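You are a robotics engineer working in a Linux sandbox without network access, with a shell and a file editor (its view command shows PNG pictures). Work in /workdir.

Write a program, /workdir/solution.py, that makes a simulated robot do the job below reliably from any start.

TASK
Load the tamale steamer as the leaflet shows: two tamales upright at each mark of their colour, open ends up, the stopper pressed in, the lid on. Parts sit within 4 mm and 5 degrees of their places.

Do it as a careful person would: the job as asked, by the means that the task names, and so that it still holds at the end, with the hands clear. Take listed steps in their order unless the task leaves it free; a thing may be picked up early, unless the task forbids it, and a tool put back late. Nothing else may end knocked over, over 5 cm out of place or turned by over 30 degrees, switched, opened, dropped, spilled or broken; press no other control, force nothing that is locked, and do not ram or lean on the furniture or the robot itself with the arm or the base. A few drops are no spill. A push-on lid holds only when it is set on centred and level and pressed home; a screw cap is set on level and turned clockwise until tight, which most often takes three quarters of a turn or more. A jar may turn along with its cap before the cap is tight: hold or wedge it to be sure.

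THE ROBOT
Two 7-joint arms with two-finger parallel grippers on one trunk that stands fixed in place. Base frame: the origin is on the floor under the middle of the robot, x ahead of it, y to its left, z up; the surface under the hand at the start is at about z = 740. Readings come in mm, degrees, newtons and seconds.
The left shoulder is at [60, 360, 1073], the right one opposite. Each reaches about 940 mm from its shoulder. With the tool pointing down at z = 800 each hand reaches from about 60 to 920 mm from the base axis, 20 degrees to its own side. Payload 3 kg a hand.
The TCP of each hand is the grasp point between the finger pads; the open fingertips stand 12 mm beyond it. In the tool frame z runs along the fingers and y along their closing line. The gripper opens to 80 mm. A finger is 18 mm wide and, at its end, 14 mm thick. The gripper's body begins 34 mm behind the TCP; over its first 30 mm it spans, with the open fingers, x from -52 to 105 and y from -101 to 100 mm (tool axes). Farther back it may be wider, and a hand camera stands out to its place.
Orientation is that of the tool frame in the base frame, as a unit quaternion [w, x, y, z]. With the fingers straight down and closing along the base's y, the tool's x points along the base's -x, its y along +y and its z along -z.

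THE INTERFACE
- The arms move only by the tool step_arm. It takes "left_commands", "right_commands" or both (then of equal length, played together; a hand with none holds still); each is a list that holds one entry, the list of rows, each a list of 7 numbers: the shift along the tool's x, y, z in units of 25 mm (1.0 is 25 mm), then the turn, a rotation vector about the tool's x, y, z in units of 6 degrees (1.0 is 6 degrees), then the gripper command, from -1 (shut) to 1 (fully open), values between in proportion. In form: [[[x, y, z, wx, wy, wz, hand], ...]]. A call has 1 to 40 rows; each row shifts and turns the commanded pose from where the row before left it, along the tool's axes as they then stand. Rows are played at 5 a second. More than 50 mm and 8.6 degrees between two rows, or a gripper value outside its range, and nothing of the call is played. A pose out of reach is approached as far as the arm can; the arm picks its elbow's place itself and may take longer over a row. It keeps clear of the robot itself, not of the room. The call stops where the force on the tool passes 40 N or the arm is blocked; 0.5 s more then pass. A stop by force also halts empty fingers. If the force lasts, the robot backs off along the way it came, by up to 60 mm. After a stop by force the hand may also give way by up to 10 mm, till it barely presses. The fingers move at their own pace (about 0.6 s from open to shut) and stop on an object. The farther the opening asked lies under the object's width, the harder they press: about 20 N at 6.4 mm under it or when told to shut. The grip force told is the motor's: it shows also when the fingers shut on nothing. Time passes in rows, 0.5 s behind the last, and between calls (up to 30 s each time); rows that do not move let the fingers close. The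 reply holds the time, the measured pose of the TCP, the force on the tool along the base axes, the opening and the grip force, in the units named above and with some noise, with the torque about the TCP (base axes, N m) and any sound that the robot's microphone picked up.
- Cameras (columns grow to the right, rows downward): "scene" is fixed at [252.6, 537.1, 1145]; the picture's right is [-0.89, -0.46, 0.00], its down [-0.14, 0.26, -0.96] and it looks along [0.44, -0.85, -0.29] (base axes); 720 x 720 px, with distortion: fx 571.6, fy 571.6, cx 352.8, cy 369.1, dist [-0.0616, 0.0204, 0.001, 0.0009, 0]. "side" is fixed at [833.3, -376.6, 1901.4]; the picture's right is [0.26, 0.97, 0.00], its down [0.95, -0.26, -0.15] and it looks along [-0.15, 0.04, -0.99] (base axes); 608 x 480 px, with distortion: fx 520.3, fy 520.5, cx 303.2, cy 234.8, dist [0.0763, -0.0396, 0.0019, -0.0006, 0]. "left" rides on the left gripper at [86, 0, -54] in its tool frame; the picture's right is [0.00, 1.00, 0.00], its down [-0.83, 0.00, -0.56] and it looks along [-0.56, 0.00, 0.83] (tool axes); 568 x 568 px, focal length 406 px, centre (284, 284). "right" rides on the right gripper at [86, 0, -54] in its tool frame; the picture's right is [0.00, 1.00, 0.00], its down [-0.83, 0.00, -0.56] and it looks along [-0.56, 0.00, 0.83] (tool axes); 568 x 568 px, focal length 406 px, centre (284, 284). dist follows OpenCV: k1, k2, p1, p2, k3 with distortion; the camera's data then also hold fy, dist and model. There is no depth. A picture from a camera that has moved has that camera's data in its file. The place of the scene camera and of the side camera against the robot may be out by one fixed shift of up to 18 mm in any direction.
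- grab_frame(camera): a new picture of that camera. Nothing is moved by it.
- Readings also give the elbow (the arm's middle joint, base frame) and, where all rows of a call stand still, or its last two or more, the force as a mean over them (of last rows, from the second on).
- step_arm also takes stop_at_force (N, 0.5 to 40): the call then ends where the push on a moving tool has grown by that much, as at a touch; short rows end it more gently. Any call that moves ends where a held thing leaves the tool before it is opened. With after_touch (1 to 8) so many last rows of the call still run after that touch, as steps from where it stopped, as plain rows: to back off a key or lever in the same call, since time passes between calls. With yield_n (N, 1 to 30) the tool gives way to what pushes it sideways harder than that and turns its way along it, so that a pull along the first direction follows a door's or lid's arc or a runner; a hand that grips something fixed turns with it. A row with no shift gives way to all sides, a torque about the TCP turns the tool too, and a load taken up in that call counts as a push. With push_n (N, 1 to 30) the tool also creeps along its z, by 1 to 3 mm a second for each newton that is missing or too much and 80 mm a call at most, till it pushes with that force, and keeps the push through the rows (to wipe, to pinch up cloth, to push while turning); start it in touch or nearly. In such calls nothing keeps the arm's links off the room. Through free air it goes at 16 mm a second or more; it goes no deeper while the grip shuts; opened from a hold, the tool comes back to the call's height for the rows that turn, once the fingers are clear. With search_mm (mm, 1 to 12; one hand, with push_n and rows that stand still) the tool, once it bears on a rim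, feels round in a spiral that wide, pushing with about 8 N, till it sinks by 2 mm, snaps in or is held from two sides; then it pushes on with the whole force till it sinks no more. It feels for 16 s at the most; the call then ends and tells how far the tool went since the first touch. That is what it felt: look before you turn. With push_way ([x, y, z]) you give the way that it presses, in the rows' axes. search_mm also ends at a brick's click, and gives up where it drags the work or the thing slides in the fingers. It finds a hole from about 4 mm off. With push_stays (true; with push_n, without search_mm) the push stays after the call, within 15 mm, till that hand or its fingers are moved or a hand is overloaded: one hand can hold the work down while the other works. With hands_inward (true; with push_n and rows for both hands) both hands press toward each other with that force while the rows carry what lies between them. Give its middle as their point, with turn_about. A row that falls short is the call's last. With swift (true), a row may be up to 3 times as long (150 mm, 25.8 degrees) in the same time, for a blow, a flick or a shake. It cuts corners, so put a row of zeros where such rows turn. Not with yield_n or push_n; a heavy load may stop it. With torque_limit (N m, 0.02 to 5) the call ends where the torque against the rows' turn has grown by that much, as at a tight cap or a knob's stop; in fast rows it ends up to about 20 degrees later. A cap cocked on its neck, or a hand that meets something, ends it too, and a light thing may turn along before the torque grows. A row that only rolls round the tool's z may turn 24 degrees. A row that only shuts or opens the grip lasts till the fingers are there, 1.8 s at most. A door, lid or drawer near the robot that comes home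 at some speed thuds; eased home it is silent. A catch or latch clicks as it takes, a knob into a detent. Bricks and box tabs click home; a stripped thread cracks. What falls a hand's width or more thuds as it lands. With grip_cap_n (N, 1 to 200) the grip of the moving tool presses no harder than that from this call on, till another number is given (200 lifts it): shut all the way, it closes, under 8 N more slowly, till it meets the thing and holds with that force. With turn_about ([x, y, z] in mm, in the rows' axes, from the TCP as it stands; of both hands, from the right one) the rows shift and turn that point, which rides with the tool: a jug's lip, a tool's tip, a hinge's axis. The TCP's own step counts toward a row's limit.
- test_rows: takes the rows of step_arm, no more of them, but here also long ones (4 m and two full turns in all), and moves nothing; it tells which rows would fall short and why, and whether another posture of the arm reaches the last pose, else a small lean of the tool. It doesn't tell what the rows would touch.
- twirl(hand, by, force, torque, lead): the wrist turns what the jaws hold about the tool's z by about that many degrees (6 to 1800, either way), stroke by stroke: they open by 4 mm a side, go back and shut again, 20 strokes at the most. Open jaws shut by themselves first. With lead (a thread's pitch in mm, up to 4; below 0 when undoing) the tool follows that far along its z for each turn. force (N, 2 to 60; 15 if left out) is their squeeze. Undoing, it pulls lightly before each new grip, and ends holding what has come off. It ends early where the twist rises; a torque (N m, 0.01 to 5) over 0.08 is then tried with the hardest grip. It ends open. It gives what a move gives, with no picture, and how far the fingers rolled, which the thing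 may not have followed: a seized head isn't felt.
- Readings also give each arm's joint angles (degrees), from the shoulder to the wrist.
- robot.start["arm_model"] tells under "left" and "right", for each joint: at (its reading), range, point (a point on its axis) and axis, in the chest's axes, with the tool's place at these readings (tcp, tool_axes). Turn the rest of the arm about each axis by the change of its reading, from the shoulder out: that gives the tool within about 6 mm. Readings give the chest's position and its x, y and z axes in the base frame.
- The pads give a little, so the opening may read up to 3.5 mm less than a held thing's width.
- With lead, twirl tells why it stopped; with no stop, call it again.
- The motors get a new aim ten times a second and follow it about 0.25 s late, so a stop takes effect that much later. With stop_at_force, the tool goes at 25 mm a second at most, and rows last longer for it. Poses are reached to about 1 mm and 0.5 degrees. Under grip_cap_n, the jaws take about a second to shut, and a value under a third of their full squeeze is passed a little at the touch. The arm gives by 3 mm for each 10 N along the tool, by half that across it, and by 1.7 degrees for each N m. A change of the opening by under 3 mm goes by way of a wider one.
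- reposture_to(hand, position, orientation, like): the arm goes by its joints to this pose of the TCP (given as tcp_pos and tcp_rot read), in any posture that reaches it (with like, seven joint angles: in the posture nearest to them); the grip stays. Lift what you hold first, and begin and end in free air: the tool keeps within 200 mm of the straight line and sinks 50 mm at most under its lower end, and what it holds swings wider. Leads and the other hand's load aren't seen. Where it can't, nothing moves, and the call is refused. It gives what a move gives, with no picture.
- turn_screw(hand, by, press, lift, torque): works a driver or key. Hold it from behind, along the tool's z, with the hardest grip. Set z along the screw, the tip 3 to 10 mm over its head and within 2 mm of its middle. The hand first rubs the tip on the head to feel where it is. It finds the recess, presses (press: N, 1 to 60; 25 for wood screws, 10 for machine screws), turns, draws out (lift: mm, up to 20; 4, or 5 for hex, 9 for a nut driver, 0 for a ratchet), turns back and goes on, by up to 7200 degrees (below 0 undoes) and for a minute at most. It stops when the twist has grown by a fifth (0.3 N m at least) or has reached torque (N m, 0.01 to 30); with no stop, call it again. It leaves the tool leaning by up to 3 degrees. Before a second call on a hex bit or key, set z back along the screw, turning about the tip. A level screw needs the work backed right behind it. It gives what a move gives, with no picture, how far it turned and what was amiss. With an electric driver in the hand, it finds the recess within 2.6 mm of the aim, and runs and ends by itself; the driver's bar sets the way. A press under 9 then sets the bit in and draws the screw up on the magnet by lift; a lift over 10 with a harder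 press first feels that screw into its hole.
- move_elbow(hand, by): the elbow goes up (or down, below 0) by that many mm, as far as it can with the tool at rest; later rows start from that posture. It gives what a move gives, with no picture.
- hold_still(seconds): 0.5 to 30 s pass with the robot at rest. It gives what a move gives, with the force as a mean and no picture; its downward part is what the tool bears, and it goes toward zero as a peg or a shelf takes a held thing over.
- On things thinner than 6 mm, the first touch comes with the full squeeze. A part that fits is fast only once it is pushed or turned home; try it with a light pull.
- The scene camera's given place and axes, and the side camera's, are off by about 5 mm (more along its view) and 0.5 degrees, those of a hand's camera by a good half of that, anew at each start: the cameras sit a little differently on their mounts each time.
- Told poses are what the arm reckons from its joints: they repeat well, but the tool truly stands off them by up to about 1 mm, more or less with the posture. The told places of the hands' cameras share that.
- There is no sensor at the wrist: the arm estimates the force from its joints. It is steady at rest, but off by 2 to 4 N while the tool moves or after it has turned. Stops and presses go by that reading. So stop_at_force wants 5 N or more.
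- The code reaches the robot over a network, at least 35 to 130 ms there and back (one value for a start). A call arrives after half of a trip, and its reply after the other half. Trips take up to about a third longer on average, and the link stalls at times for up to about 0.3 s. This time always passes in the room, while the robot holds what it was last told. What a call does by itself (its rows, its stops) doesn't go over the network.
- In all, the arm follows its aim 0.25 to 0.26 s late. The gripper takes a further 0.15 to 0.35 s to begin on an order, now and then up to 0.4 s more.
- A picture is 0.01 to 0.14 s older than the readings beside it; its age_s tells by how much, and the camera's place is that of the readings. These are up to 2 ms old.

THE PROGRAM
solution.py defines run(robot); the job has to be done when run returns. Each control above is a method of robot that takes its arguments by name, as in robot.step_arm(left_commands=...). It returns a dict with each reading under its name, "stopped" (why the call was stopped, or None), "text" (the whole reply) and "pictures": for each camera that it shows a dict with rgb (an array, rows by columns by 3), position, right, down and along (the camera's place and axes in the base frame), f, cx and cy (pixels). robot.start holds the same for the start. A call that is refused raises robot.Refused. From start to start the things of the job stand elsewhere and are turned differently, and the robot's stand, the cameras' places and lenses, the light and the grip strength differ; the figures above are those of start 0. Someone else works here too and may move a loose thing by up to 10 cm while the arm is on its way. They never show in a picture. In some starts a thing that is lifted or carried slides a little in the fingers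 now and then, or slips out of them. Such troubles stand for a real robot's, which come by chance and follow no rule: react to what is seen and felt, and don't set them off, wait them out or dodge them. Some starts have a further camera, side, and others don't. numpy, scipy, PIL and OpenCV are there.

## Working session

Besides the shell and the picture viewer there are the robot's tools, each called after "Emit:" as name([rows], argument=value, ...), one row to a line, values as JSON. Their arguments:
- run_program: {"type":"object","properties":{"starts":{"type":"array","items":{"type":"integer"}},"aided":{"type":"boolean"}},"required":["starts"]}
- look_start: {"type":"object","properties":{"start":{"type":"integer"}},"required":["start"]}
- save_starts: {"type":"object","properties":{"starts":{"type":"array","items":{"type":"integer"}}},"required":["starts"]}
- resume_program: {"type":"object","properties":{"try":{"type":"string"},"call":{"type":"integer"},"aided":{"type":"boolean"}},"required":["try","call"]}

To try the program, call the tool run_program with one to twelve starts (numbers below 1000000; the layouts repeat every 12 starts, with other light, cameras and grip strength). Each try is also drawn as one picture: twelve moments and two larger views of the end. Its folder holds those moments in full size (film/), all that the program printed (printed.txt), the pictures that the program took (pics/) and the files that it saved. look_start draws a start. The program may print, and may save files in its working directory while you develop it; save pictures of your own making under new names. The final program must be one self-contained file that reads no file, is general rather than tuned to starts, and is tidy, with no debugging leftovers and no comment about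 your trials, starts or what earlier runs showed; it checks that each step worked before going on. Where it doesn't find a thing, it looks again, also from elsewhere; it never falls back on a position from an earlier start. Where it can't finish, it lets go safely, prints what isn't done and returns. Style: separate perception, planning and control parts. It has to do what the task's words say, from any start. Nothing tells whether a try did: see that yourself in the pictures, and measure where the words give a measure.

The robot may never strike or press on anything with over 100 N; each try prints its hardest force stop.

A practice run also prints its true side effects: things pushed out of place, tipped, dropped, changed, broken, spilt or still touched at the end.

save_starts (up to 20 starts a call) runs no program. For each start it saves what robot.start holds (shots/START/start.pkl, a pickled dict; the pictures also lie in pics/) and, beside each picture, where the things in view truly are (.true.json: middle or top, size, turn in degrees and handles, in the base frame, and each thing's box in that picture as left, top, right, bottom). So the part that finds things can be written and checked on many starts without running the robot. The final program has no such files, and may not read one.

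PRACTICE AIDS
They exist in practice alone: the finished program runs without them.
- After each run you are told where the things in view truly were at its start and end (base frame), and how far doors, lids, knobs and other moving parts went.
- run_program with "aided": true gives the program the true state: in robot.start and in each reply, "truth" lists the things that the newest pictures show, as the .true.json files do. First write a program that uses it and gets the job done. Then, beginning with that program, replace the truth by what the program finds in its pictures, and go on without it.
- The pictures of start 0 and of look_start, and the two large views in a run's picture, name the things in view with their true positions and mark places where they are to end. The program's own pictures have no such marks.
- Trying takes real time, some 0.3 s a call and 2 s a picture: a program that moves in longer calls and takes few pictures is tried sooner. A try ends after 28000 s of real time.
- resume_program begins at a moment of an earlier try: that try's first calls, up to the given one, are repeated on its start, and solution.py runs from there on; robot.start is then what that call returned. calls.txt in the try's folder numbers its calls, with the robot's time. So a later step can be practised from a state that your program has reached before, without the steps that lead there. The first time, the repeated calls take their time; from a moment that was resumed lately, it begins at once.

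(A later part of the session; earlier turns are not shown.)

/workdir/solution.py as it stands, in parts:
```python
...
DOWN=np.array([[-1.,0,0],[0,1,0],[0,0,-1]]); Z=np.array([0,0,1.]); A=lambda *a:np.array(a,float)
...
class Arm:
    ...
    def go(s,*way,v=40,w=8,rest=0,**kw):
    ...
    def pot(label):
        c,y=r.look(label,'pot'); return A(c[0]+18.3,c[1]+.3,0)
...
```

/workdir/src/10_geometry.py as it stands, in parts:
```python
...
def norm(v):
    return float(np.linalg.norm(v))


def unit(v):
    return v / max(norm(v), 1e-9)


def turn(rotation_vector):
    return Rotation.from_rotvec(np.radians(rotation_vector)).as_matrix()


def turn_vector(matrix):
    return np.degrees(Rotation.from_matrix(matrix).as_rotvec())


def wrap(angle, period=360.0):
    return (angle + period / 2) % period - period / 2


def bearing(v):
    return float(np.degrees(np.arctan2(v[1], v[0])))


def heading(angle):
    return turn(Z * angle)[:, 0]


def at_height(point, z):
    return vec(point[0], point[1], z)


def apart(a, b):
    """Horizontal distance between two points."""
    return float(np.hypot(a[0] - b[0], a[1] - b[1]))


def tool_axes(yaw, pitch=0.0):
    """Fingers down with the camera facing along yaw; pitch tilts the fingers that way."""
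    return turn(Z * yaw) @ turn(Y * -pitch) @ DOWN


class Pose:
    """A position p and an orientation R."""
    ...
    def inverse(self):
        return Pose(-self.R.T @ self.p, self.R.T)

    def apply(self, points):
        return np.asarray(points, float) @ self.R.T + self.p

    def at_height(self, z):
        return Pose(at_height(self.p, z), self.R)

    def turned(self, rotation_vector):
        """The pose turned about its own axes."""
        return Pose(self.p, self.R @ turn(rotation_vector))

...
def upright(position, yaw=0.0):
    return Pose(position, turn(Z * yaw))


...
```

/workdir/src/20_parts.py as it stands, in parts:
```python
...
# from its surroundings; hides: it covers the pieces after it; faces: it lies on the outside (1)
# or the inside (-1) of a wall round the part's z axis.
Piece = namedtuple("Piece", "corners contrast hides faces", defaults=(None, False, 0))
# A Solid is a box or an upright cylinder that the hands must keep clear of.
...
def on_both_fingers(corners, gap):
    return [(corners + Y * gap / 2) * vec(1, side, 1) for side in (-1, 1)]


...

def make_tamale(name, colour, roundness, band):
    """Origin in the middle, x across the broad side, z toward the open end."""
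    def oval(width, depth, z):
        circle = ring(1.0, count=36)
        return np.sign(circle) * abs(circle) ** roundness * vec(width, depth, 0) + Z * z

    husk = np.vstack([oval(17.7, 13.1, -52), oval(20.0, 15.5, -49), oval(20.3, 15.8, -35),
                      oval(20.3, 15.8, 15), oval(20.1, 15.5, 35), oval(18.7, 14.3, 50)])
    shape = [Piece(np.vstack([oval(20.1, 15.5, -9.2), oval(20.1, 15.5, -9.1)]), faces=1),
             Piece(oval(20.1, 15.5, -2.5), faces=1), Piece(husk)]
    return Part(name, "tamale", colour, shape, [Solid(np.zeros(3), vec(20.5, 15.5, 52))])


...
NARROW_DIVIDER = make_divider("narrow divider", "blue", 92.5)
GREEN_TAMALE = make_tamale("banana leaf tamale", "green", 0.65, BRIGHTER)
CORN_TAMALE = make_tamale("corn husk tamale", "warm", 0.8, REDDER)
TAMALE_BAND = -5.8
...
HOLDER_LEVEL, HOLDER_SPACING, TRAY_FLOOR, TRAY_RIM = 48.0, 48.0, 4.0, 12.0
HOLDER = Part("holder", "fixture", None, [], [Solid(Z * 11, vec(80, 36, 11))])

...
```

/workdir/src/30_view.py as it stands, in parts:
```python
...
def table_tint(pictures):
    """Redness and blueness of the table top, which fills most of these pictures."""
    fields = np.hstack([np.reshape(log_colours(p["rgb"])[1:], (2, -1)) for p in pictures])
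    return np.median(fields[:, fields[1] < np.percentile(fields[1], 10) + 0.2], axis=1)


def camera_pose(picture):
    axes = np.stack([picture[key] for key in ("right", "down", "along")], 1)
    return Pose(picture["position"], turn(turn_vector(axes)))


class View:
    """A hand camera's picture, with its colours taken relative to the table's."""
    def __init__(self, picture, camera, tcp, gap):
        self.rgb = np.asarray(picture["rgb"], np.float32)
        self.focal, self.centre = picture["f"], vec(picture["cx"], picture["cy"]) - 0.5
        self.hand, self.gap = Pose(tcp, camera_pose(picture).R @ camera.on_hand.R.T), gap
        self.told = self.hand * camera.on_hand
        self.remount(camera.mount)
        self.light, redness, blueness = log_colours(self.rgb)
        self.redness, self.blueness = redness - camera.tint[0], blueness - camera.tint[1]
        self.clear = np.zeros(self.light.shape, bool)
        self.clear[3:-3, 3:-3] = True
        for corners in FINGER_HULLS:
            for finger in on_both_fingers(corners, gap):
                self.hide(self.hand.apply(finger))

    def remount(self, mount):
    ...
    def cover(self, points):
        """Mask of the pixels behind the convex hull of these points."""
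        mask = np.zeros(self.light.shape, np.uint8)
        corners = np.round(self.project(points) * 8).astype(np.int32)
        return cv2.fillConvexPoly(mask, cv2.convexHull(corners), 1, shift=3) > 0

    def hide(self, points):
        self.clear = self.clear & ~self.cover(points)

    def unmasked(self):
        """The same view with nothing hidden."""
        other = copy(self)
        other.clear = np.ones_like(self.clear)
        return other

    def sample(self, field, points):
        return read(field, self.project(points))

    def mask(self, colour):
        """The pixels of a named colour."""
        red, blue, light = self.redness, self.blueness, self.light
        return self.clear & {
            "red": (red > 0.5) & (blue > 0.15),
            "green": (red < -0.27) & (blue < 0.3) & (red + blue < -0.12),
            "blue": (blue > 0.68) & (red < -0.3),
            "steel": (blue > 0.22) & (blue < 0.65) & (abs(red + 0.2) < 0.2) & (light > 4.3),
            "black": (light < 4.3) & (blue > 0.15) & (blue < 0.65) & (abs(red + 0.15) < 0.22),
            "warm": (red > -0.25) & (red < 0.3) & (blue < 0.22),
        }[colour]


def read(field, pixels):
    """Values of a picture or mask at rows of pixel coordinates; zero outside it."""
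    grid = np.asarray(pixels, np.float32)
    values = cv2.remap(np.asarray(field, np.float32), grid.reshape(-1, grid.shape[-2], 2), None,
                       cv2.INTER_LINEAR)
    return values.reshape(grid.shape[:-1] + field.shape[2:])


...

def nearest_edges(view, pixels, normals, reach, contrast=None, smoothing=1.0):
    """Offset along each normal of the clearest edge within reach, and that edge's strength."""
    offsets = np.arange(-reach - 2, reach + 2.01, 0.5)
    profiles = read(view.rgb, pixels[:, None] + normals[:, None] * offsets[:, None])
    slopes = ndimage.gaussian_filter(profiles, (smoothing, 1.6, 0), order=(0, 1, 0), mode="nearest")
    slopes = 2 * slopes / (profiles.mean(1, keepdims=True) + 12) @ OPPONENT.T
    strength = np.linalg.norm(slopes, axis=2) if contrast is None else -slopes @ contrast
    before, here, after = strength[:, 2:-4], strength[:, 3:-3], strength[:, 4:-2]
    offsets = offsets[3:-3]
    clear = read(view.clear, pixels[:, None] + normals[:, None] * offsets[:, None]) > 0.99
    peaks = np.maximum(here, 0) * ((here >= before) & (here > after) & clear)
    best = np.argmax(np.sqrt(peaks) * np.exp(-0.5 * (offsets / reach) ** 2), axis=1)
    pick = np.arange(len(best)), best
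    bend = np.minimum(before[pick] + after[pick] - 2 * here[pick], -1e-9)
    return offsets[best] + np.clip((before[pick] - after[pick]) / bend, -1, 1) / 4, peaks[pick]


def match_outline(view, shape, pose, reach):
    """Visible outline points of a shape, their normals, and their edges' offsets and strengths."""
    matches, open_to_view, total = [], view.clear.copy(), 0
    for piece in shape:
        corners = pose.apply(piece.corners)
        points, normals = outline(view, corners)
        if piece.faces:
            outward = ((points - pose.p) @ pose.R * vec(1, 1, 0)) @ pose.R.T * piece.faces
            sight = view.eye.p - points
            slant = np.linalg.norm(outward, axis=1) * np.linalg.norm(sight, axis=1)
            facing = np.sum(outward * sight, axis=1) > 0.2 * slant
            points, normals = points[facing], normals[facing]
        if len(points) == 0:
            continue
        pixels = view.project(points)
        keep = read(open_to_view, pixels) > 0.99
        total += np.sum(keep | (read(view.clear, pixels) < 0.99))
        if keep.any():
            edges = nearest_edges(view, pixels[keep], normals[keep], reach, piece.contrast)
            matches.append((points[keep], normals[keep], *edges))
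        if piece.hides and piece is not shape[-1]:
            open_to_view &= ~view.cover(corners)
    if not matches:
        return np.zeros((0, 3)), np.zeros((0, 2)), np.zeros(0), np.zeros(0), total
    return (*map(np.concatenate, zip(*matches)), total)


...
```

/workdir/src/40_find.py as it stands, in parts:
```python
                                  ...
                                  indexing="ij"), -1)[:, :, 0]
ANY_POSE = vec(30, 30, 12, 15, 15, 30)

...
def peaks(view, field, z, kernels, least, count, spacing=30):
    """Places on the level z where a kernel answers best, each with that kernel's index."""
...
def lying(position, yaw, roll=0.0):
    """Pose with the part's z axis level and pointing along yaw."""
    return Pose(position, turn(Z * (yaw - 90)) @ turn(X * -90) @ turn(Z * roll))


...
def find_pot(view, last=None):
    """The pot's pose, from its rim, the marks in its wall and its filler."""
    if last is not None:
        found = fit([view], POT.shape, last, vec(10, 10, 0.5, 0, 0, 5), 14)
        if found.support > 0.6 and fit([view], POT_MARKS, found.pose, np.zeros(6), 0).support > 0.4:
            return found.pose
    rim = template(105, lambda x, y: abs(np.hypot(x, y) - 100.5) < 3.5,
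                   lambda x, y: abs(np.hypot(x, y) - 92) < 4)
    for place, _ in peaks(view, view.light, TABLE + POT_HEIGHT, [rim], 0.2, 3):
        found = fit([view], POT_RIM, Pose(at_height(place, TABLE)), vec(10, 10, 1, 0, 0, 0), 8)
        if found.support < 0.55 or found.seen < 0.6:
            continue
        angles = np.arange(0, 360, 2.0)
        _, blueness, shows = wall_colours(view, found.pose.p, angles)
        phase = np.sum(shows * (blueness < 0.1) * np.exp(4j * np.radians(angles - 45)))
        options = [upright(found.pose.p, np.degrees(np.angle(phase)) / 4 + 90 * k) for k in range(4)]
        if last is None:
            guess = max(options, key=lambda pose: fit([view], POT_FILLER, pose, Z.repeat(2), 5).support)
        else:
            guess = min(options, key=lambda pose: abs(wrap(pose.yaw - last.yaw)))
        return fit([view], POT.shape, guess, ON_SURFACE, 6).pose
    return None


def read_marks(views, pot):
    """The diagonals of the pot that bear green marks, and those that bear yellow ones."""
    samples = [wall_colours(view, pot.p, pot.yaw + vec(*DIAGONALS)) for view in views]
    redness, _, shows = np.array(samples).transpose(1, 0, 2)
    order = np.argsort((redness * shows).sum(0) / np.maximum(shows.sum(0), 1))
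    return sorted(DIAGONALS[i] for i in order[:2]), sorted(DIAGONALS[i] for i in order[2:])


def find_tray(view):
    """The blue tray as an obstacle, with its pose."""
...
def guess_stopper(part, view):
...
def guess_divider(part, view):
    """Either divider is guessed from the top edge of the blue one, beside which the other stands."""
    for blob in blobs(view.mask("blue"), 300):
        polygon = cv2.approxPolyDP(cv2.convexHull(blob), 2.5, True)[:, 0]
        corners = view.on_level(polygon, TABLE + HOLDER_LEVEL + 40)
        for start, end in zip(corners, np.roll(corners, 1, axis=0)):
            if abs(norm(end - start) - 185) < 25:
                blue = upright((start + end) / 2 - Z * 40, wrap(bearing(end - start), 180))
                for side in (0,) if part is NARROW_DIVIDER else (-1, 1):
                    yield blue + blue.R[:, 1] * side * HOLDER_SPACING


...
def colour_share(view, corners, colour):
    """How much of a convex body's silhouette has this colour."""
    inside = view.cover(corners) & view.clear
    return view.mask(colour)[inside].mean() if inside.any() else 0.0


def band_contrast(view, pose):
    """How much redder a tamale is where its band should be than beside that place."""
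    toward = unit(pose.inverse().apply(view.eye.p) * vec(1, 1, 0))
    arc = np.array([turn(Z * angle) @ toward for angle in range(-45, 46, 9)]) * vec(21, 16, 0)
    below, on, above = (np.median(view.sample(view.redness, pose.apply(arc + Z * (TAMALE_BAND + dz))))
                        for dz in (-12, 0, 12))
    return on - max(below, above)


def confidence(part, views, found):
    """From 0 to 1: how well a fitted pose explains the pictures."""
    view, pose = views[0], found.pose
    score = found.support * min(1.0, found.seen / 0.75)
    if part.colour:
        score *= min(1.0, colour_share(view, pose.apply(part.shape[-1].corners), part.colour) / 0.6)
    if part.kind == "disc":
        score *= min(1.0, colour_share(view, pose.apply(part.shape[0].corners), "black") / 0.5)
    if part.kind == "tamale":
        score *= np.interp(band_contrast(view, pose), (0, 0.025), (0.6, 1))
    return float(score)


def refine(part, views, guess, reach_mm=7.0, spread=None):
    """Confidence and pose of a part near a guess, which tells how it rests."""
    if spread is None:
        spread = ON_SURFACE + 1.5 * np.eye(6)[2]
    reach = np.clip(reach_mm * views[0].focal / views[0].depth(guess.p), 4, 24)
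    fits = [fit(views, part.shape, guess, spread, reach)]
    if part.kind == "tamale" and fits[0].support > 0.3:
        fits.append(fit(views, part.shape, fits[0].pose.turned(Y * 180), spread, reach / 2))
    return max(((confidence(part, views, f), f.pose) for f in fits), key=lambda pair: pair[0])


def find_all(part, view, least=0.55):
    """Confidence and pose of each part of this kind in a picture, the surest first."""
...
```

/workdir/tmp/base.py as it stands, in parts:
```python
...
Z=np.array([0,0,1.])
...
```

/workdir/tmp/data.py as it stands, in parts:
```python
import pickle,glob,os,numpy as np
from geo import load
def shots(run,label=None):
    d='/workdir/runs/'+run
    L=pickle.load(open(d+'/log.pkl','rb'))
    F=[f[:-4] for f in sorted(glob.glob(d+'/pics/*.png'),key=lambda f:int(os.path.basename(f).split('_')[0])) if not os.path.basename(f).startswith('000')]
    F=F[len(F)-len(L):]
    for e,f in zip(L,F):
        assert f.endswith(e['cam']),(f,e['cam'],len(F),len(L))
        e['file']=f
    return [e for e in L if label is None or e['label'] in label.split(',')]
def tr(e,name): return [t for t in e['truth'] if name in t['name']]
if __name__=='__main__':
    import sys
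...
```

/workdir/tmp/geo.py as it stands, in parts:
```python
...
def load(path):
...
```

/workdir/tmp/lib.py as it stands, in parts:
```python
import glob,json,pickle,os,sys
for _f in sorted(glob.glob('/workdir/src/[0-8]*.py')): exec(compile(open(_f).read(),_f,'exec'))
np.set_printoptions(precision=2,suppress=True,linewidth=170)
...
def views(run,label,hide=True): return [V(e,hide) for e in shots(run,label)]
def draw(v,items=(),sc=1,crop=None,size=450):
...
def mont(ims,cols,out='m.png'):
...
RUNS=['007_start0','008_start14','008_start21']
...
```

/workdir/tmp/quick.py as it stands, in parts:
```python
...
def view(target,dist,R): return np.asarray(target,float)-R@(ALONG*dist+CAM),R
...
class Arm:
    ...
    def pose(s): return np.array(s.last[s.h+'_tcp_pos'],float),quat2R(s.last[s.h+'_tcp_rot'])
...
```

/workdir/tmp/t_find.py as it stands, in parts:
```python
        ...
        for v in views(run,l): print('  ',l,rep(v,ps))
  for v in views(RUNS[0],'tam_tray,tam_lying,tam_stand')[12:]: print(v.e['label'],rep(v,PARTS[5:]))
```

View /workdir/tmp/m.png

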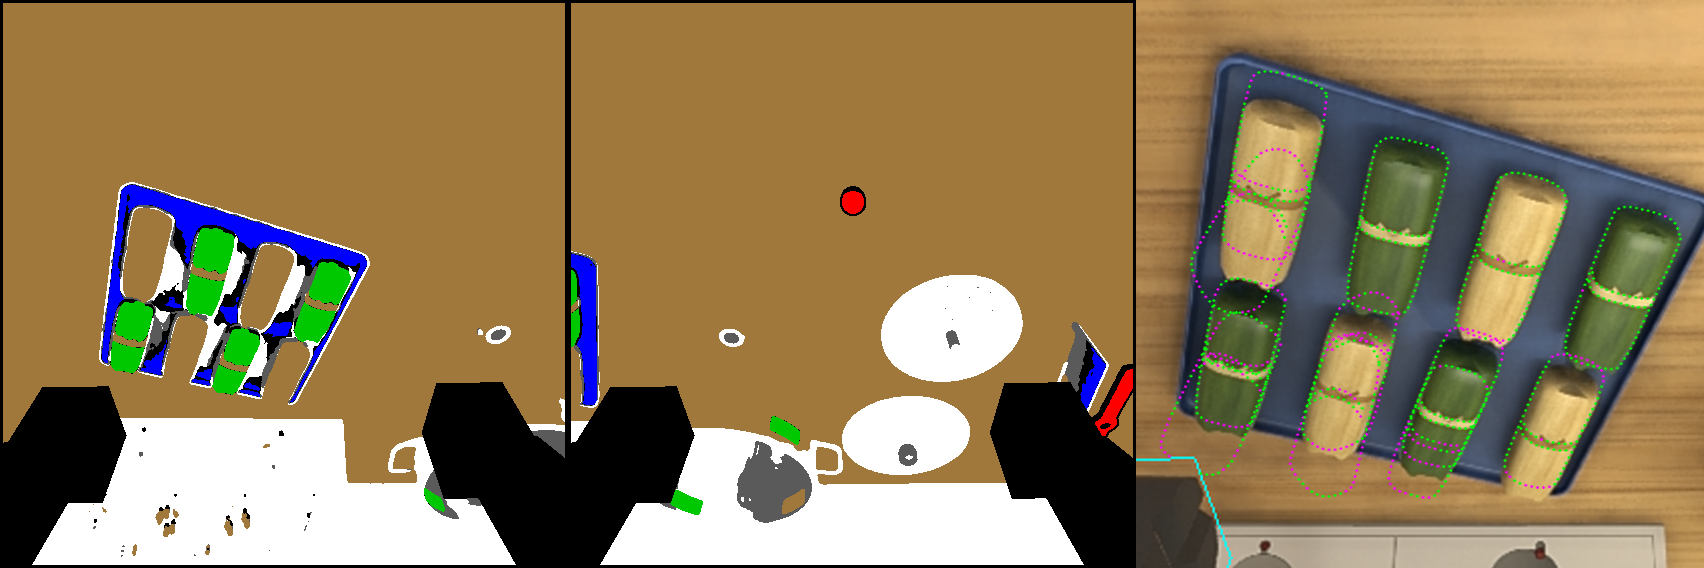

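```bash
cd /workdir/tmp && cat > ed.py <<'EOF'
import glob
def sub(old,new,count=1):
    hits=[f for f in sorted(glob.glob('/workdir/src/*.py')) if old in open(f).read()]
    assert len(hits)==1,(hits,old[:70])
    s=open(hits[0]).read(); assert count==0 or s.count(old)==count,(s.count(old),old[:70]); open(hits[0],'w').write(s.replace(old,new))
def redef(name,new,indent=''):
    import re
    pat=re.compile(r'^'+indent+r'def '+name+r'\(.*?(?=^\n+(?:'+('    |' if indent else '')+r')\S|^\n*\Z)',re.S|re.M)
    hits=[f for f in sorted(glob.glob('/workdir/src/[0-8]*.py')) if pat.search(open(f).read())]
    assert len(hits)==1,(hits,name)
    s=open(hits[0]).read(); assert len(pat.findall(s))==1,name
    open(hits[0],'w').write(pat.sub(lambda m:new.strip('\n')+'\n' if new.strip() else '',s))
EOF
python3 - <<'EOF'
from ed import *
sub('"corners contrast hides faces", defaults=(None, False, 0))','"corners contrast hides faces colour", defaults=(None, False, 0, None))')
sub("round the part's z axis.","round the part's z axis; colour: the colour within the edge.")
sub("Piece(husk)]","Piece(husk, colour=colour)]")
sub('''Piece(np.vstack([oval(20.1, 15.5, -9.2), oval(20.1, 15.5, -9.1)]), faces=1),
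             Piece(oval(20.1, 15.5, -2.5), faces=1), ''','''Piece(oval(20.1, 15.5, -9.2), faces=1), Piece(oval(20.1, 15.5, -2.5), faces=1),
             ''')
sub(", roundness, band)",", roundness)"); sub("0.65, BRIGHTER)","0.65)"); sub("0.8, REDDER)","0.8)")
sub("reach, contrast=None, smoothing=1.0):","reach, piece):"); sub("(smoothing, 1.6, 0)","(1.0, 1.6, 0)")
sub("if contrast is None else -slopes @ contrast","if piece.contrast is None else -slopes @ piece.contrast")
sub("reach, piece.contrast)","reach, piece)")
sub('''    clear = read(view.clear, pixels[:, None] + normals[:, None] * offsets[:, None]) > 0.99
''','''    candidates = pixels[:, None] + normals[:, None] * offsets[:, None]
    clear = read(view.clear, candidates) > 0.99
    if piece.colour:
        clear &= read(view.mask(piece.colour), candidates - 3 * normals[:, None]) > 0.3
''')
redef('mask','''
    def mask(self, colour):
        """The pixels of a named colour."""
        return self.clear & self.colours[colour]
''','    ')
sub('''        self.clear = np.zeros(self.light.shape, bool)
''','''        self.colours = name_colours(self.light, self.redness, self.blueness)
        self.clear = np.zeros(self.light.shape, bool)
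''')
sub('''def camera_pose(''','''def name_colours(light, red, blue):
    grey = (blue > 0.2) & (blue < 0.65) & (abs(red + 0.2) < 0.22)
    return {"red": (red > 0.5) & (blue > 0.15),
            "green": (red < -0.27) & (blue < 0.3) & (red + blue < -0.12),
            "blue": (blue > 0.62) & (red < -0.38),
            "warm": (red > -0.25) & (red < 0.3) & (blue < 0.22),
            "steel": grey & (light > 4.3), "black": grey & (light < 4.6)}


def camera_pose(''')
sub("for place, _ in peaks(view, view.light, TABLE + POT_HEIGHT, [rim], 0.2, 3):","detail = np.clip(view.light - cv2.GaussianBlur(view.light, (0, 0), 8), -0.3, 0.3)\n    for place, _ in peaks(view, detail, TABLE + POT_HEIGHT, [rim], 0.1, 3):")
sub("POT_FILLER, pose, Z.repeat(2), 5)","POT_FILLER, pose, ON_SURFACE, 5)")
redef('band_contrast','''
def band_contrast(view, pose, levels):
    """How much redder a tamale is at these levels along it than to either side of them."""
    toward = unit(pose.inverse().apply(view.eye.p) * vec(1, 1, 0))
    arc = np.array([turn(Z * angle) @ toward for angle in range(-45, 46, 9)]) * vec(21, 16, 0)
    arcs = arc + np.reshape(levels, (-1, 1, 1)) * Z
    below, *band, above = (np.median(view.sample(view.redness, pose.apply(arcs + Z * dz)), axis=1)
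                           for dz in (-7, -2, 0, 2, 7))
    return np.mean(band, axis=0) - np.maximum(below, above)
''')
sub("band_contrast(view, pose), (0, 0.025), (0.6, 1))","band_contrast(view, pose, TAMALE_BAND)[0], (0, 0.025), (0.5, 1))")
sub('''        fits.append(fit(views, part.shape, fits[0].pose.turned(Y * 180), spread, reach / 2))
''','''        first, levels = fits[0].pose, np.arange(-24.0, 25.0)
        band = first.apply(Z * levels[band_contrast(views[0], first, levels).argmax()])
        for way in (first.R, first.turned(Y * 180).R):
            on_band = Pose(band - way[:, 2] * TAMALE_BAND, way)
            fits.append(fit(views, part.shape, on_band, spread, reach / 2))
''')
EOF
python3 t_find.py
```

```text
007_start0 None stop 0.69:FALSE(542,473)>90 0.67:FALSE(692,524)>-39 | rack 1.00:2.2 | lid 0.42:FALSE(657,-37) | corn 0.41:FALSE(876,-181)>163 2.2
007_start0 None wide 0.46:FALSE(591,-540) 0.45:FALSE(556,-673) 0.43:FALSE(505,-597) | bana 0.92:2.7>-17 0.91:3.3>-16 0.89:3.2>-20 0.87:3.3>-21 | corn 0.99:2.8>-17 0.95:2.7>-19 0.94:1.2>-20 0.93:1.2>-18 1.5
007_start0 (array([ 765.58, -289.73,  741.19]), -0.1) stop 1.00:0.2 | rack 1.00:2.1 | lid 0.98:1.4 2.6
([135, 315], [45, 225]) [Solid(centre=array([0., 0., 6.]), half=array([139.93, 133.44,   6.  ]), round=False)]
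   wide_rack lid 0.80:0.6 | wide 0.74:0.4 | narr 0.80:1.2
   wide_rack lid 0.57:1.0 | wide 0.81:0.7 0.42:FALSE(742,193) | narr 0.67:1.0
   stopper_hover stop 1.00:0.2
   rack_hover rack 1.00:1.1 | lid 0.61:0.4
008_start14 None stop 0.77:15.2v 0.67:FALSE(548,530)>-129 0.59:FALSE(686,572)>3 1.9
008_start14 None wide 0.61:FALSE(545,-614) 0.58:FALSE(554,-482) 0.49:FALSE(478,-555) | bana 0.94:1.3>-5 0.93:0.8>-6 0.93:1.1>-2 0.87:0.6>-1 | corn 0.99:1.6>-4 0.98:1.6>-2 0.96:1.1>-2 0.94:1.0>-4 1.4
008_start14 (array([ 765.15, -239.13,  738.09]), 0.0) stop 0.91:2.5 0.40:FALSE(886,296)>-2 | rack 1.00:0.5 | lid 0.98:4.7 | wide 0.55:FALSE(558,-429) | bana 0.88:0.9>-1 0.52:1.3>-5 | corn 0.98:1.0>-2 0.49:FALSE(830,-347)>103 0.48:FALSE(862,-120)v 2.3
([135, 315], [45, 225]) [Solid(centre=array([0., 0., 6.]), half=array([139.63, 131.81,   6.  ]), round=False)]
   wide_rack lid 0.95:2.1
   wide_rack lid 0.88:1.0 | wide 0.65:0.5 | narr 0.52:1.2
   stopper_hover stop 1.00:0.5
   rack_hover rack 1.00:0.5 | lid 0.50:FALSE(831,-11)
008_start21 None stop 0.74:FALSE(698,584)>-29 0.65:FALSE(550,537)>-125 | corn 0.61:FALSE(715,152) 2.3
008_start21 None stop 0.66:7.6v | lid 0.40:FALSE(900,-699) | wide 0.54:FALSE(516,-543) 0.42:FALSE(547,-626) | narr 0.59:FALSE(554,-675) | bana 0.93:0.9>-11 0.93:1.3>-11 0.89:1.0>-15 0.88:1.2>-15 | corn 1.00:0.8>-14 0.98:0.6>-13 0.95:0.6>-14 0.95:0.7>-12 1.5
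008_start21 (array([ 765.22, -240.28,  739.06]), -0.1) stop 0.73:10.8>144 | rack 1.00:0.9 | lid 0.98:3.3 | wide 0.62:FALSE(591,-428) | bana 0.90:1.2>-11 | corn 0.97:1.0>-12 0.62:FALSE(875,-121)v 2.1
([135, 315], [45, 225]) [Solid(centre=array([0., 0., 6.]), half=array([139.53, 131.66,   6.  ]), round=False)]
   wide_rack lid 0.76:1.3 | wide 0.58:0.1 | narr 0.82:0.5
   wide_rack lid 0.58:2.5 | wide 0.86:1.4 0.44:FALSE(800,225) | narr 0.56:2.2
   stopper_hover stop 1.00:1.0
   rack_hover rack 1.00:0.7
tam_tray bana 0.76:0.3>-21 | corn 0.95:0.8>-18 0.93:0.7>-20
tam_lying bana 0.75:0.4>25
tam_stand corn 0.74:FALSE(498,-160)v
tam_stand corn 0.84:FALSE(498,-167)v 0.46:FALSE(527,-127)>-121
tam_tray corn 0.95:0.7>-20 0.95:0.7>-19 0.90:0.5>-17
tam_lying corn 0.92:0.2>24
tam_stand corn 0.89:0.3
tam_stand corn 0.91:0.5 0.41:FALSE(539,-170)>-73
tam_tray corn 0.97:0.7>-21 0.96:0.5>-18 0.95:0.2>-18
tam_lying corn 0.94:0.7>24
tam_stand corn 0.91:0.2
tam_stand corn 0.92:0.1
tam_tray corn 0.95:0.1>-21 0.91:1.1>-18
tam_lying corn 0.93:0.4>25
tam_tray corn 0.95:0.4>-18
```

```bash
cd /workdir/tmp && cat > a.py <<'EOF'
from lib import *
ims=[]
def scat(sets):
    im=np.full((450,450,3),255,np.uint8)
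    for x in np.arange(-.8,.81,.2):
        c=int(225+x*250); cv2.line(im,(c,0),(c,450),(220,)*3); cv2.line(im,(0,c),(450,c),(220,)*3); cv2.putText(im,'%.1f'%x,(c,10),0,.35,(0,0,0)); cv2.putText(im,'%.1f'%x,(0,c),0,.35,(0,0,0))
    for r,b,c in sets:
        im[(225+b*250).clip(0,449).astype(int),(225+r*250).clip(0,449).astype(int)]=c
    return im
for labs in ('tam_tray,tam_lying','tam_stand','tam_own','pot_tam'):
    S=[]
    for run in RUNS:
      for v in views(run,labs):
        for t in tr(v.e,'tamale'):
            if apart(t['centre'],v.hand.p)>(110 if labs=='pot_tam' else 30): continue
            pose=lying(t['centre'],t['yaw']+90) if t['tilt']>45 else upright(t['centre'],t['yaw'])
            c=GREEN_TAMALE.shape[-1].corners; m=v.cover(pose.apply(c*[.8,.8,.95]))&v.clear&~v.cover(pose.apply(box((-22,22),(-17,17),(-11,4))))
            if t['tilt']<45: m&=~v.cover(pose.apply(box((-22,22),(-17,17),(46,54))))
            S.append((v.redness[m][::9],v.blueness[m][::9],(0,150,0) if 'ban' in t['name'] else (0,120,255)))
    ims.append(scat(S))
v=views(RUNS[2],'survey')[2]; ims.append(draw(v,[(STOPPER.shape,refine(STOPPER,[v],next(guess_stopper(STOPPER,v)))[1])],crop=1)); print([(g.p,round(refine(STOPPER,[v],g)[0],2)) for g in guess_stopper(STOPPER,v)][:22:5])
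v=views(RUNS[0],'tam_lying')[0]; ims.append(draw(v,[(GREEN_TAMALE.shape,find_all(GREEN_TAMALE,v)[0][1])],crop=1))
for v in views(RUNS[1],'wide_rack'): ims.append(draw(v,[(p.shape,upright(tr(v.e,n)[0]['centre'],tr(v.e,n)[0]['yaw'])) for p,n in ((WIDE_DIVIDER,'wide'),(NARROW_DIVIDER,'narrow'))],crop=1))
mont(ims,4)
EOF
python3 a.py
```

```text
[(array([ 593.9, -365.6,  754. ]), 0.53), (array([ 593.9, -365.6,  753.3]), 0.67)]
```

View /workdir/tmp/m.png

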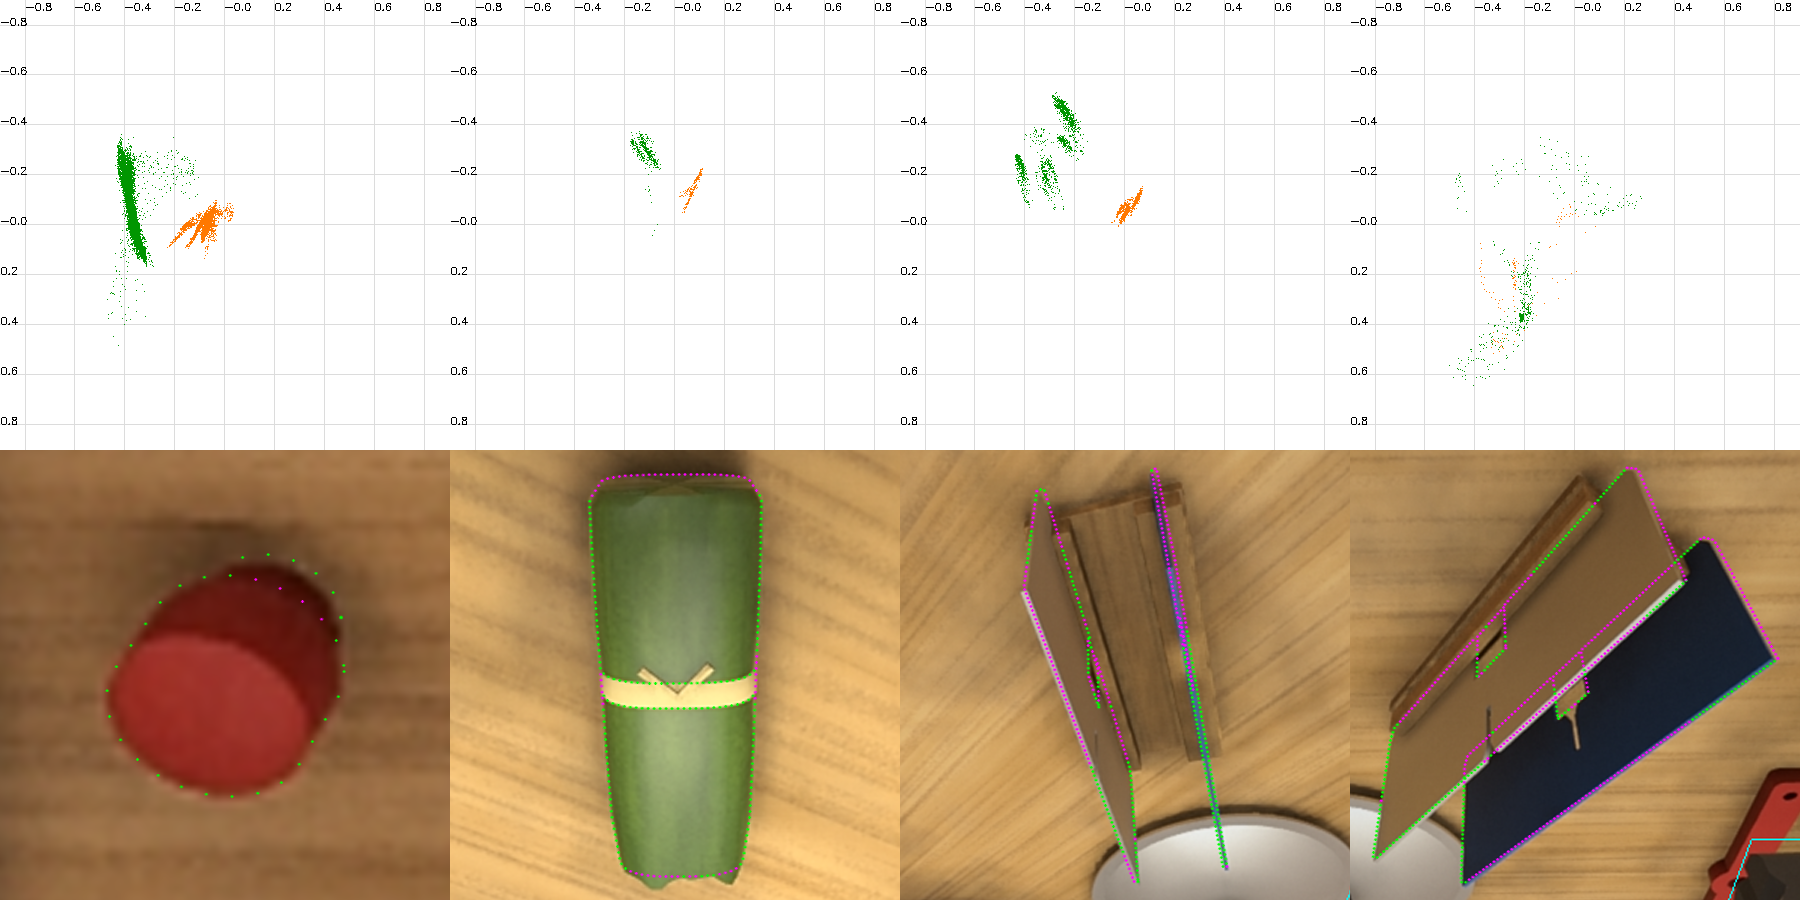

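```bash
cd /workdir/tmp && python3 - <<'EOF'
from ed import *
redef('name_colours','''
def name_colours(light, red, blue):
    grey = (blue > 0.2) & (blue < 0.65) & (abs(red + 0.2) < 0.22)
    green = (red + 0.55 * blue < -0.18) & (red < -0.04) & (blue < 0.4)
    return {"red": (red > 0.35) & (blue > 0.1), "green": green,
            "blue": (blue > 0.55) & (red < -0.33) & (blue - red > 1.05),
            "warm": (abs(red) < 0.3) & (blue < 0.22) & ~green,
            "steel": grey & (light > 4.3), "black": grey & (light < 4.6)}
''')
redef('unmasked','''
    def unmasked(self):
        """The same view with nothing hidden."""
        other = copy(self)
        other.clear = np.ones_like(self.clear)
        return other

    def without(self, points):
        """The same view, ignoring what lies behind these points' hull."""
        other = copy(self)
        other.hide(points)
        return other
''','    ')
sub("        score *= min(1.0, colour_share(view, pose.apply(part.shape[-1].corners), part.colour) / 0.6)","        share = colour_share(view, pose.apply(part.shape[-1].corners), part.colour)\n        score *= min(1.0, share / USUAL_SHARE[part.colour]) ** 2")
sub("ANY_POSE =",'USUAL_SHARE = {"green": 0.35, "warm": 0.85, "red": 0.5, "steel": 0.55, "blue": 0.4}\nANY_POSE =')
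sub('''    reach = np.clip(reach_mm''','''    if part.kind == "divider" and abs(guess.p[2] - TABLE - HOLDER_LEVEL) < 5:
        views = [view.without(guess.apply(HOLDER_SLOT)) for view in views]
    reach = np.clip(reach_mm''')
sub("found.seen / 0.75)",'found.seen / (0.45 if part.kind == "divider" else 0.7))')
sub('HOLDER = Part(','HOLDER_SLOT = box((-82, 82), (-6, 6), (-46, -24))\nHOLDER = Part(')
sub('''                for side in (0,) if part is NARROW_DIVIDER else (-1, 1):
                    yield blue + blue.R[:, 1] * side * HOLDER_SPACING
''','''                if part is NARROW_DIVIDER:
                    yield blue
                elif refine(NARROW_DIVIDER, [view], blue)[0] > 0.6:
                    yield from (blue + blue.R[:, 1] * side * HOLDER_SPACING for side in (-1, 1))
''')
EOF
cd ../src && cat > 50_plan.py <<'EOF'
# ======================================================================================
# Planning
# ======================================================================================

HOME = {"left": Pose((420, 380, 1100), DOWN), "right": Pose((420, -400, 1100), DOWN)}
SEARCH_POSES = {
    "left": [Pose((620, 290, 1050), tool_axes(-70)), Pose((600, 60, 1060), tool_axes(-10)),
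             Pose((430, 200, 1100), DOWN), Pose((720, 180, 1060), tool_axes(-120))],
    "right": [Pose((560, -580, 1080), DOWN), Pose((640, -250, 1100), DOWN),
              Pose((430, -150, 1100), DOWN), Pose((420, -520, 1100), tool_axes(0, -10)),
              Pose((700, -20, 1060), tool_axes(20)), Pose((760, -440, 1060), tool_axes(40))]}
# Places on the table where a part may be set down to be gripped anew, the handiest first.
STAGING = sorted((vec(x, y, TABLE) for x in (440, 500, 560) for y in range(-300, 101, 80)),
                 key=lambda spot: apart(spot, (500, -70)))

Grasp = namedtuple("Grasp", "hand opening widths")


class Thing:
    """A part on the table, in a hand or in the pot; pose is None while it isn't found."""

    def __init__(self, part, pose=None):
        self.part, self.pose, self.seated = part, pose, False

    @property
    def skin(self):
        """Points on its surface, in its own frame."""
        return np.vstack([piece.corners[::1 + len(piece.corners) // 40] for piece in self.part.shape])

    def distances(self, points):
        """Signed distance of each point from it."""
        local, nearest = self.pose.inverse().apply(points), np.inf
        for solid in self.part.solids:
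            beyond = abs(local - solid.centre) - solid.half
            if solid.round:
                radial = np.hypot(*(local - solid.centre)[:, :2].T) - solid.half[0]
                beyond = np.stack([radial, beyond[:, 2]], 1)
            nearest = np.minimum(nearest, np.linalg.norm(np.maximum(beyond, 0), axis=1)
                                 + np.minimum(beyond.max(1), 0))
        return nearest


def hand_yaw(hand):
    return wrap(bearing(hand.R[:, 1]) - 90)


class ArmModel:
    """One arm's kinematics, to tell which poses it reaches with joint travel to spare."""

    def __init__(self, start, side):
        model = start["arm_model"][side]
        chest = Pose(start["chest position"], np.transpose(start["chest axes"]))
        self.points = chest.apply(model["point"])
        self.axes = np.array([unit(chest.R @ axis) for axis in model["axis"]])
        self.tool = chest * Pose(model["tcp"], np.transpose(model["tool_axes"]))
        self.angles = vec(*model["at"])
        self.low, self.high = np.transpose(model["range"]) + vec(5, -5)[:, None]
        self.low[2:4], self.high[2:4] = (-45, 36), (45, 158)
        self.shoulder = self.points[0]

    def forward(self, angles):
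        motion, points, axes = Pose(np.zeros(3)), [], []
        turns = turn(self.axes * (angles - self.angles)[:, None])
        for point, axis, R in zip(self.points, self.axes, turns):
            points.append(motion.apply(point))
            axes.append(motion.R @ axis)
            motion = motion * Pose(point - R @ point, R)
        return motion * self.tool, np.array(points), np.array(axes)

    def yaw_in_range(self, hand):
        """The hand's yaw, counted so that it lies within the last joint's travel."""
        sense = -np.sign(self.axes[6] @ self.tool.R[:, 2])
        middle = bearing(hand.p - self.shoulder) + sense * (self.low[6] + self.high[6]) / 2
        return middle + wrap(hand_yaw(hand) - middle)

    def solve(self, hand):
        """Elbow-up joint angles and joint positions for a hand pose, or None."""
        azimuth = bearing(hand.p - self.shoulder)
        roll = (azimuth - self.yaw_in_range(hand)) * np.sign(self.axes[6] @ self.tool.R[:, 2])
        angles = vec(azimuth * np.sign(self.axes[0, 2]), 15, 0, 120, 0, 45, roll)
        for _ in range(25):
            tool, points, axes = self.forward(angles)
            error = np.concatenate([(hand.p - tool.p) / 300, np.radians(turn_vector(hand.R @ tool.R.T))])
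            if norm(error) < 0.003:
                return angles, points
            slopes = np.hstack([np.cross(axes, tool.p - points) / 300, axes])
            step = np.degrees(slopes @ np.linalg.solve(slopes.T @ slopes + 0.002 * np.eye(6), error))
            angles = np.clip(angles + step / max(1, abs(step).max() / 25), self.low, self.high)
        return None


class Planner:
    """Chooses hand poses and routes for one arm among the known things."""

    def __init__(self, model, things):
        self.model, self.things = model, things

    def distances(self, points, ignore):
        found = [t.distances(points) for t in self.things if t.pose and t is not ignore and not t.seated]
        return np.min(found + [np.full(len(points), np.inf)], axis=0)

    def room(self, hand, gap, thing=None, grip=None):
        """Clearance of the hand from all but this thing; with a grip, of the held thing too."""
        points = hand.apply(np.vstack([PALM, *on_both_fingers(FINGER, gap)]))
        if points[:, 2].min() < TABLE + 1.5:
            return -np.inf
        if grip:
            points = np.vstack([points, (hand * grip).apply(thing.skin)])
        return self.distances(points, thing).min()

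    def reaches(self, hand):
        """Whether the arm gets there with its wrist and forearm in free air."""
        solution = self.model.solve(hand)
        if solution is None:
            return False
        elbow, wrist, last = solution[1][[3, 5, 6]]
        spine = np.vstack([np.linspace(elbow, wrist, 6), np.linspace(last, hand.apply(Z * -130), 3)])
        return min(self.distances(spine, None).min(), spine[:, 2].min() - TABLE) > 62

    def feasible(self, hands, gap, thing=None, grip=None, least=2.0, ample=12.0):
        """Indices of the usable hand poses: those with ample room in their order, then tighter ones."""
        rooms = np.minimum([self.room(hand, gap, thing, grip) for hand in hands], ample)
        for index in np.argsort(-rooms, kind="stable"):
            if rooms[index] >= least and self.reaches(hands[index]):
                yield index

    def first(self, hands, *arguments, **options):
        return next((hands[i] for i in self.feasible(hands, *arguments, **options)), None)

    def viewpoint(self, target, distance, yaw):
        """A hand pose that shows the target from nearly overhead, clear of the fingers."""
        hands = [aim_camera(target, distance + farther, tool_axes(yaw + swing, pitch), 8)
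                 for pitch, farther, swing in product((0, 15, 30), (0, 90), (0, 40, -40, 90, -90))]
        return self.first(hands, 80, least=20, ample=20)

    def line(self, start, goal):
        """Poses along a straight line, turning the way that the wrist can."""
        yaws = [self.model.yaw_in_range(hand) for hand in (start, goal)]
        first, last = (turn(Z * -yaw) @ hand.R for yaw, hand in zip(yaws, (start, goal)))
        lean = turn_vector(first.T @ last)
        count = max(norm(goal.p - start.p) / 38, np.hypot(yaws[1] - yaws[0], norm(lean)) / 7.5)
        return [Pose(start.p + (goal.p - start.p) * t,
                     turn(Z * np.interp(t, (0, 1), yaws)) @ first @ turn(lean * t))
                for t in np.linspace(0, 1, int(count) + 2)[1:]]

    def route(self, start, goal, gap, thing=None, grip=None):
        """The lowest clear way: straight, round the robot's side of the pot, or over things."""
        margin = min(25, *(self.room(hand, gap, thing, grip) - 2 for hand in (start, goal)))
        for height in np.arange(min(start.p[2], goal.p[2]), 1130, 35):
            up, over = (hand.at_height(max(hand.p[2], height)) for hand in (start, goal))
            direct = self.line(up, over)
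            middle = direct[len(direct) // 2]
            front = middle + X * min(0, 500 - middle.p[0])
            for way in (direct, self.line(up, front) + self.line(front, over)):
                if all(self.room(hand, gap, thing, grip) >= margin for hand in way):
                    return [up, *way, goal]
        up, over = start.at_height(1130), goal.at_height(1130)
        return [up, *self.line(up, over), goal]

    def grasps(self, thing, candidates):
        """The usable ones among grasps of one opening."""
        if candidates:
            hands = [grasp.hand for grasp in candidates]
            yield from (candidates[i] for i in self.feasible(hands, candidates[0].opening, thing))

    def staging(self, thing, grip, tilt, yaws, spots=STAGING):
        """A hand pose that rests the held thing on a free spot, its axis at the given tilt."""
        hands = []
        for spot, yaw in product(spots, yaws):
            R = attitude(grip, tilt, yaw)
            lowest = (Pose(np.zeros(3), R) * grip).apply(thing.skin)[:, 2].min()
            hands.append(Pose(at_height(spot - R @ grip.p, TABLE - lowest), R))
        return self.first(hands, 80, thing, grip, least=15, ample=45)


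def aim_camera(target, distance, R, above=0.0):
    """Hand pose with the target at this distance, that many degrees above the picture's middle."""
    sight = turn(Y * (above - 34.3)) @ Z
    return Pose(target - R @ (vec(86, 0, -54) + sight * distance), R)


def attitude(grip, tilt, yaw):
    """Hand orientation at this yaw that brings a held thing's axis to the given tilt."""
    axis = DOWN @ grip.R[:, 2]
    forward = np.degrees(np.arctan2(axis[0], axis[2]))
    return tool_axes(yaw, min((wrap(forward - side * tilt) for side in (1, -1)), key=abs))


def around(yaw, step=20):
    """All headings, those nearest to yaw first."""
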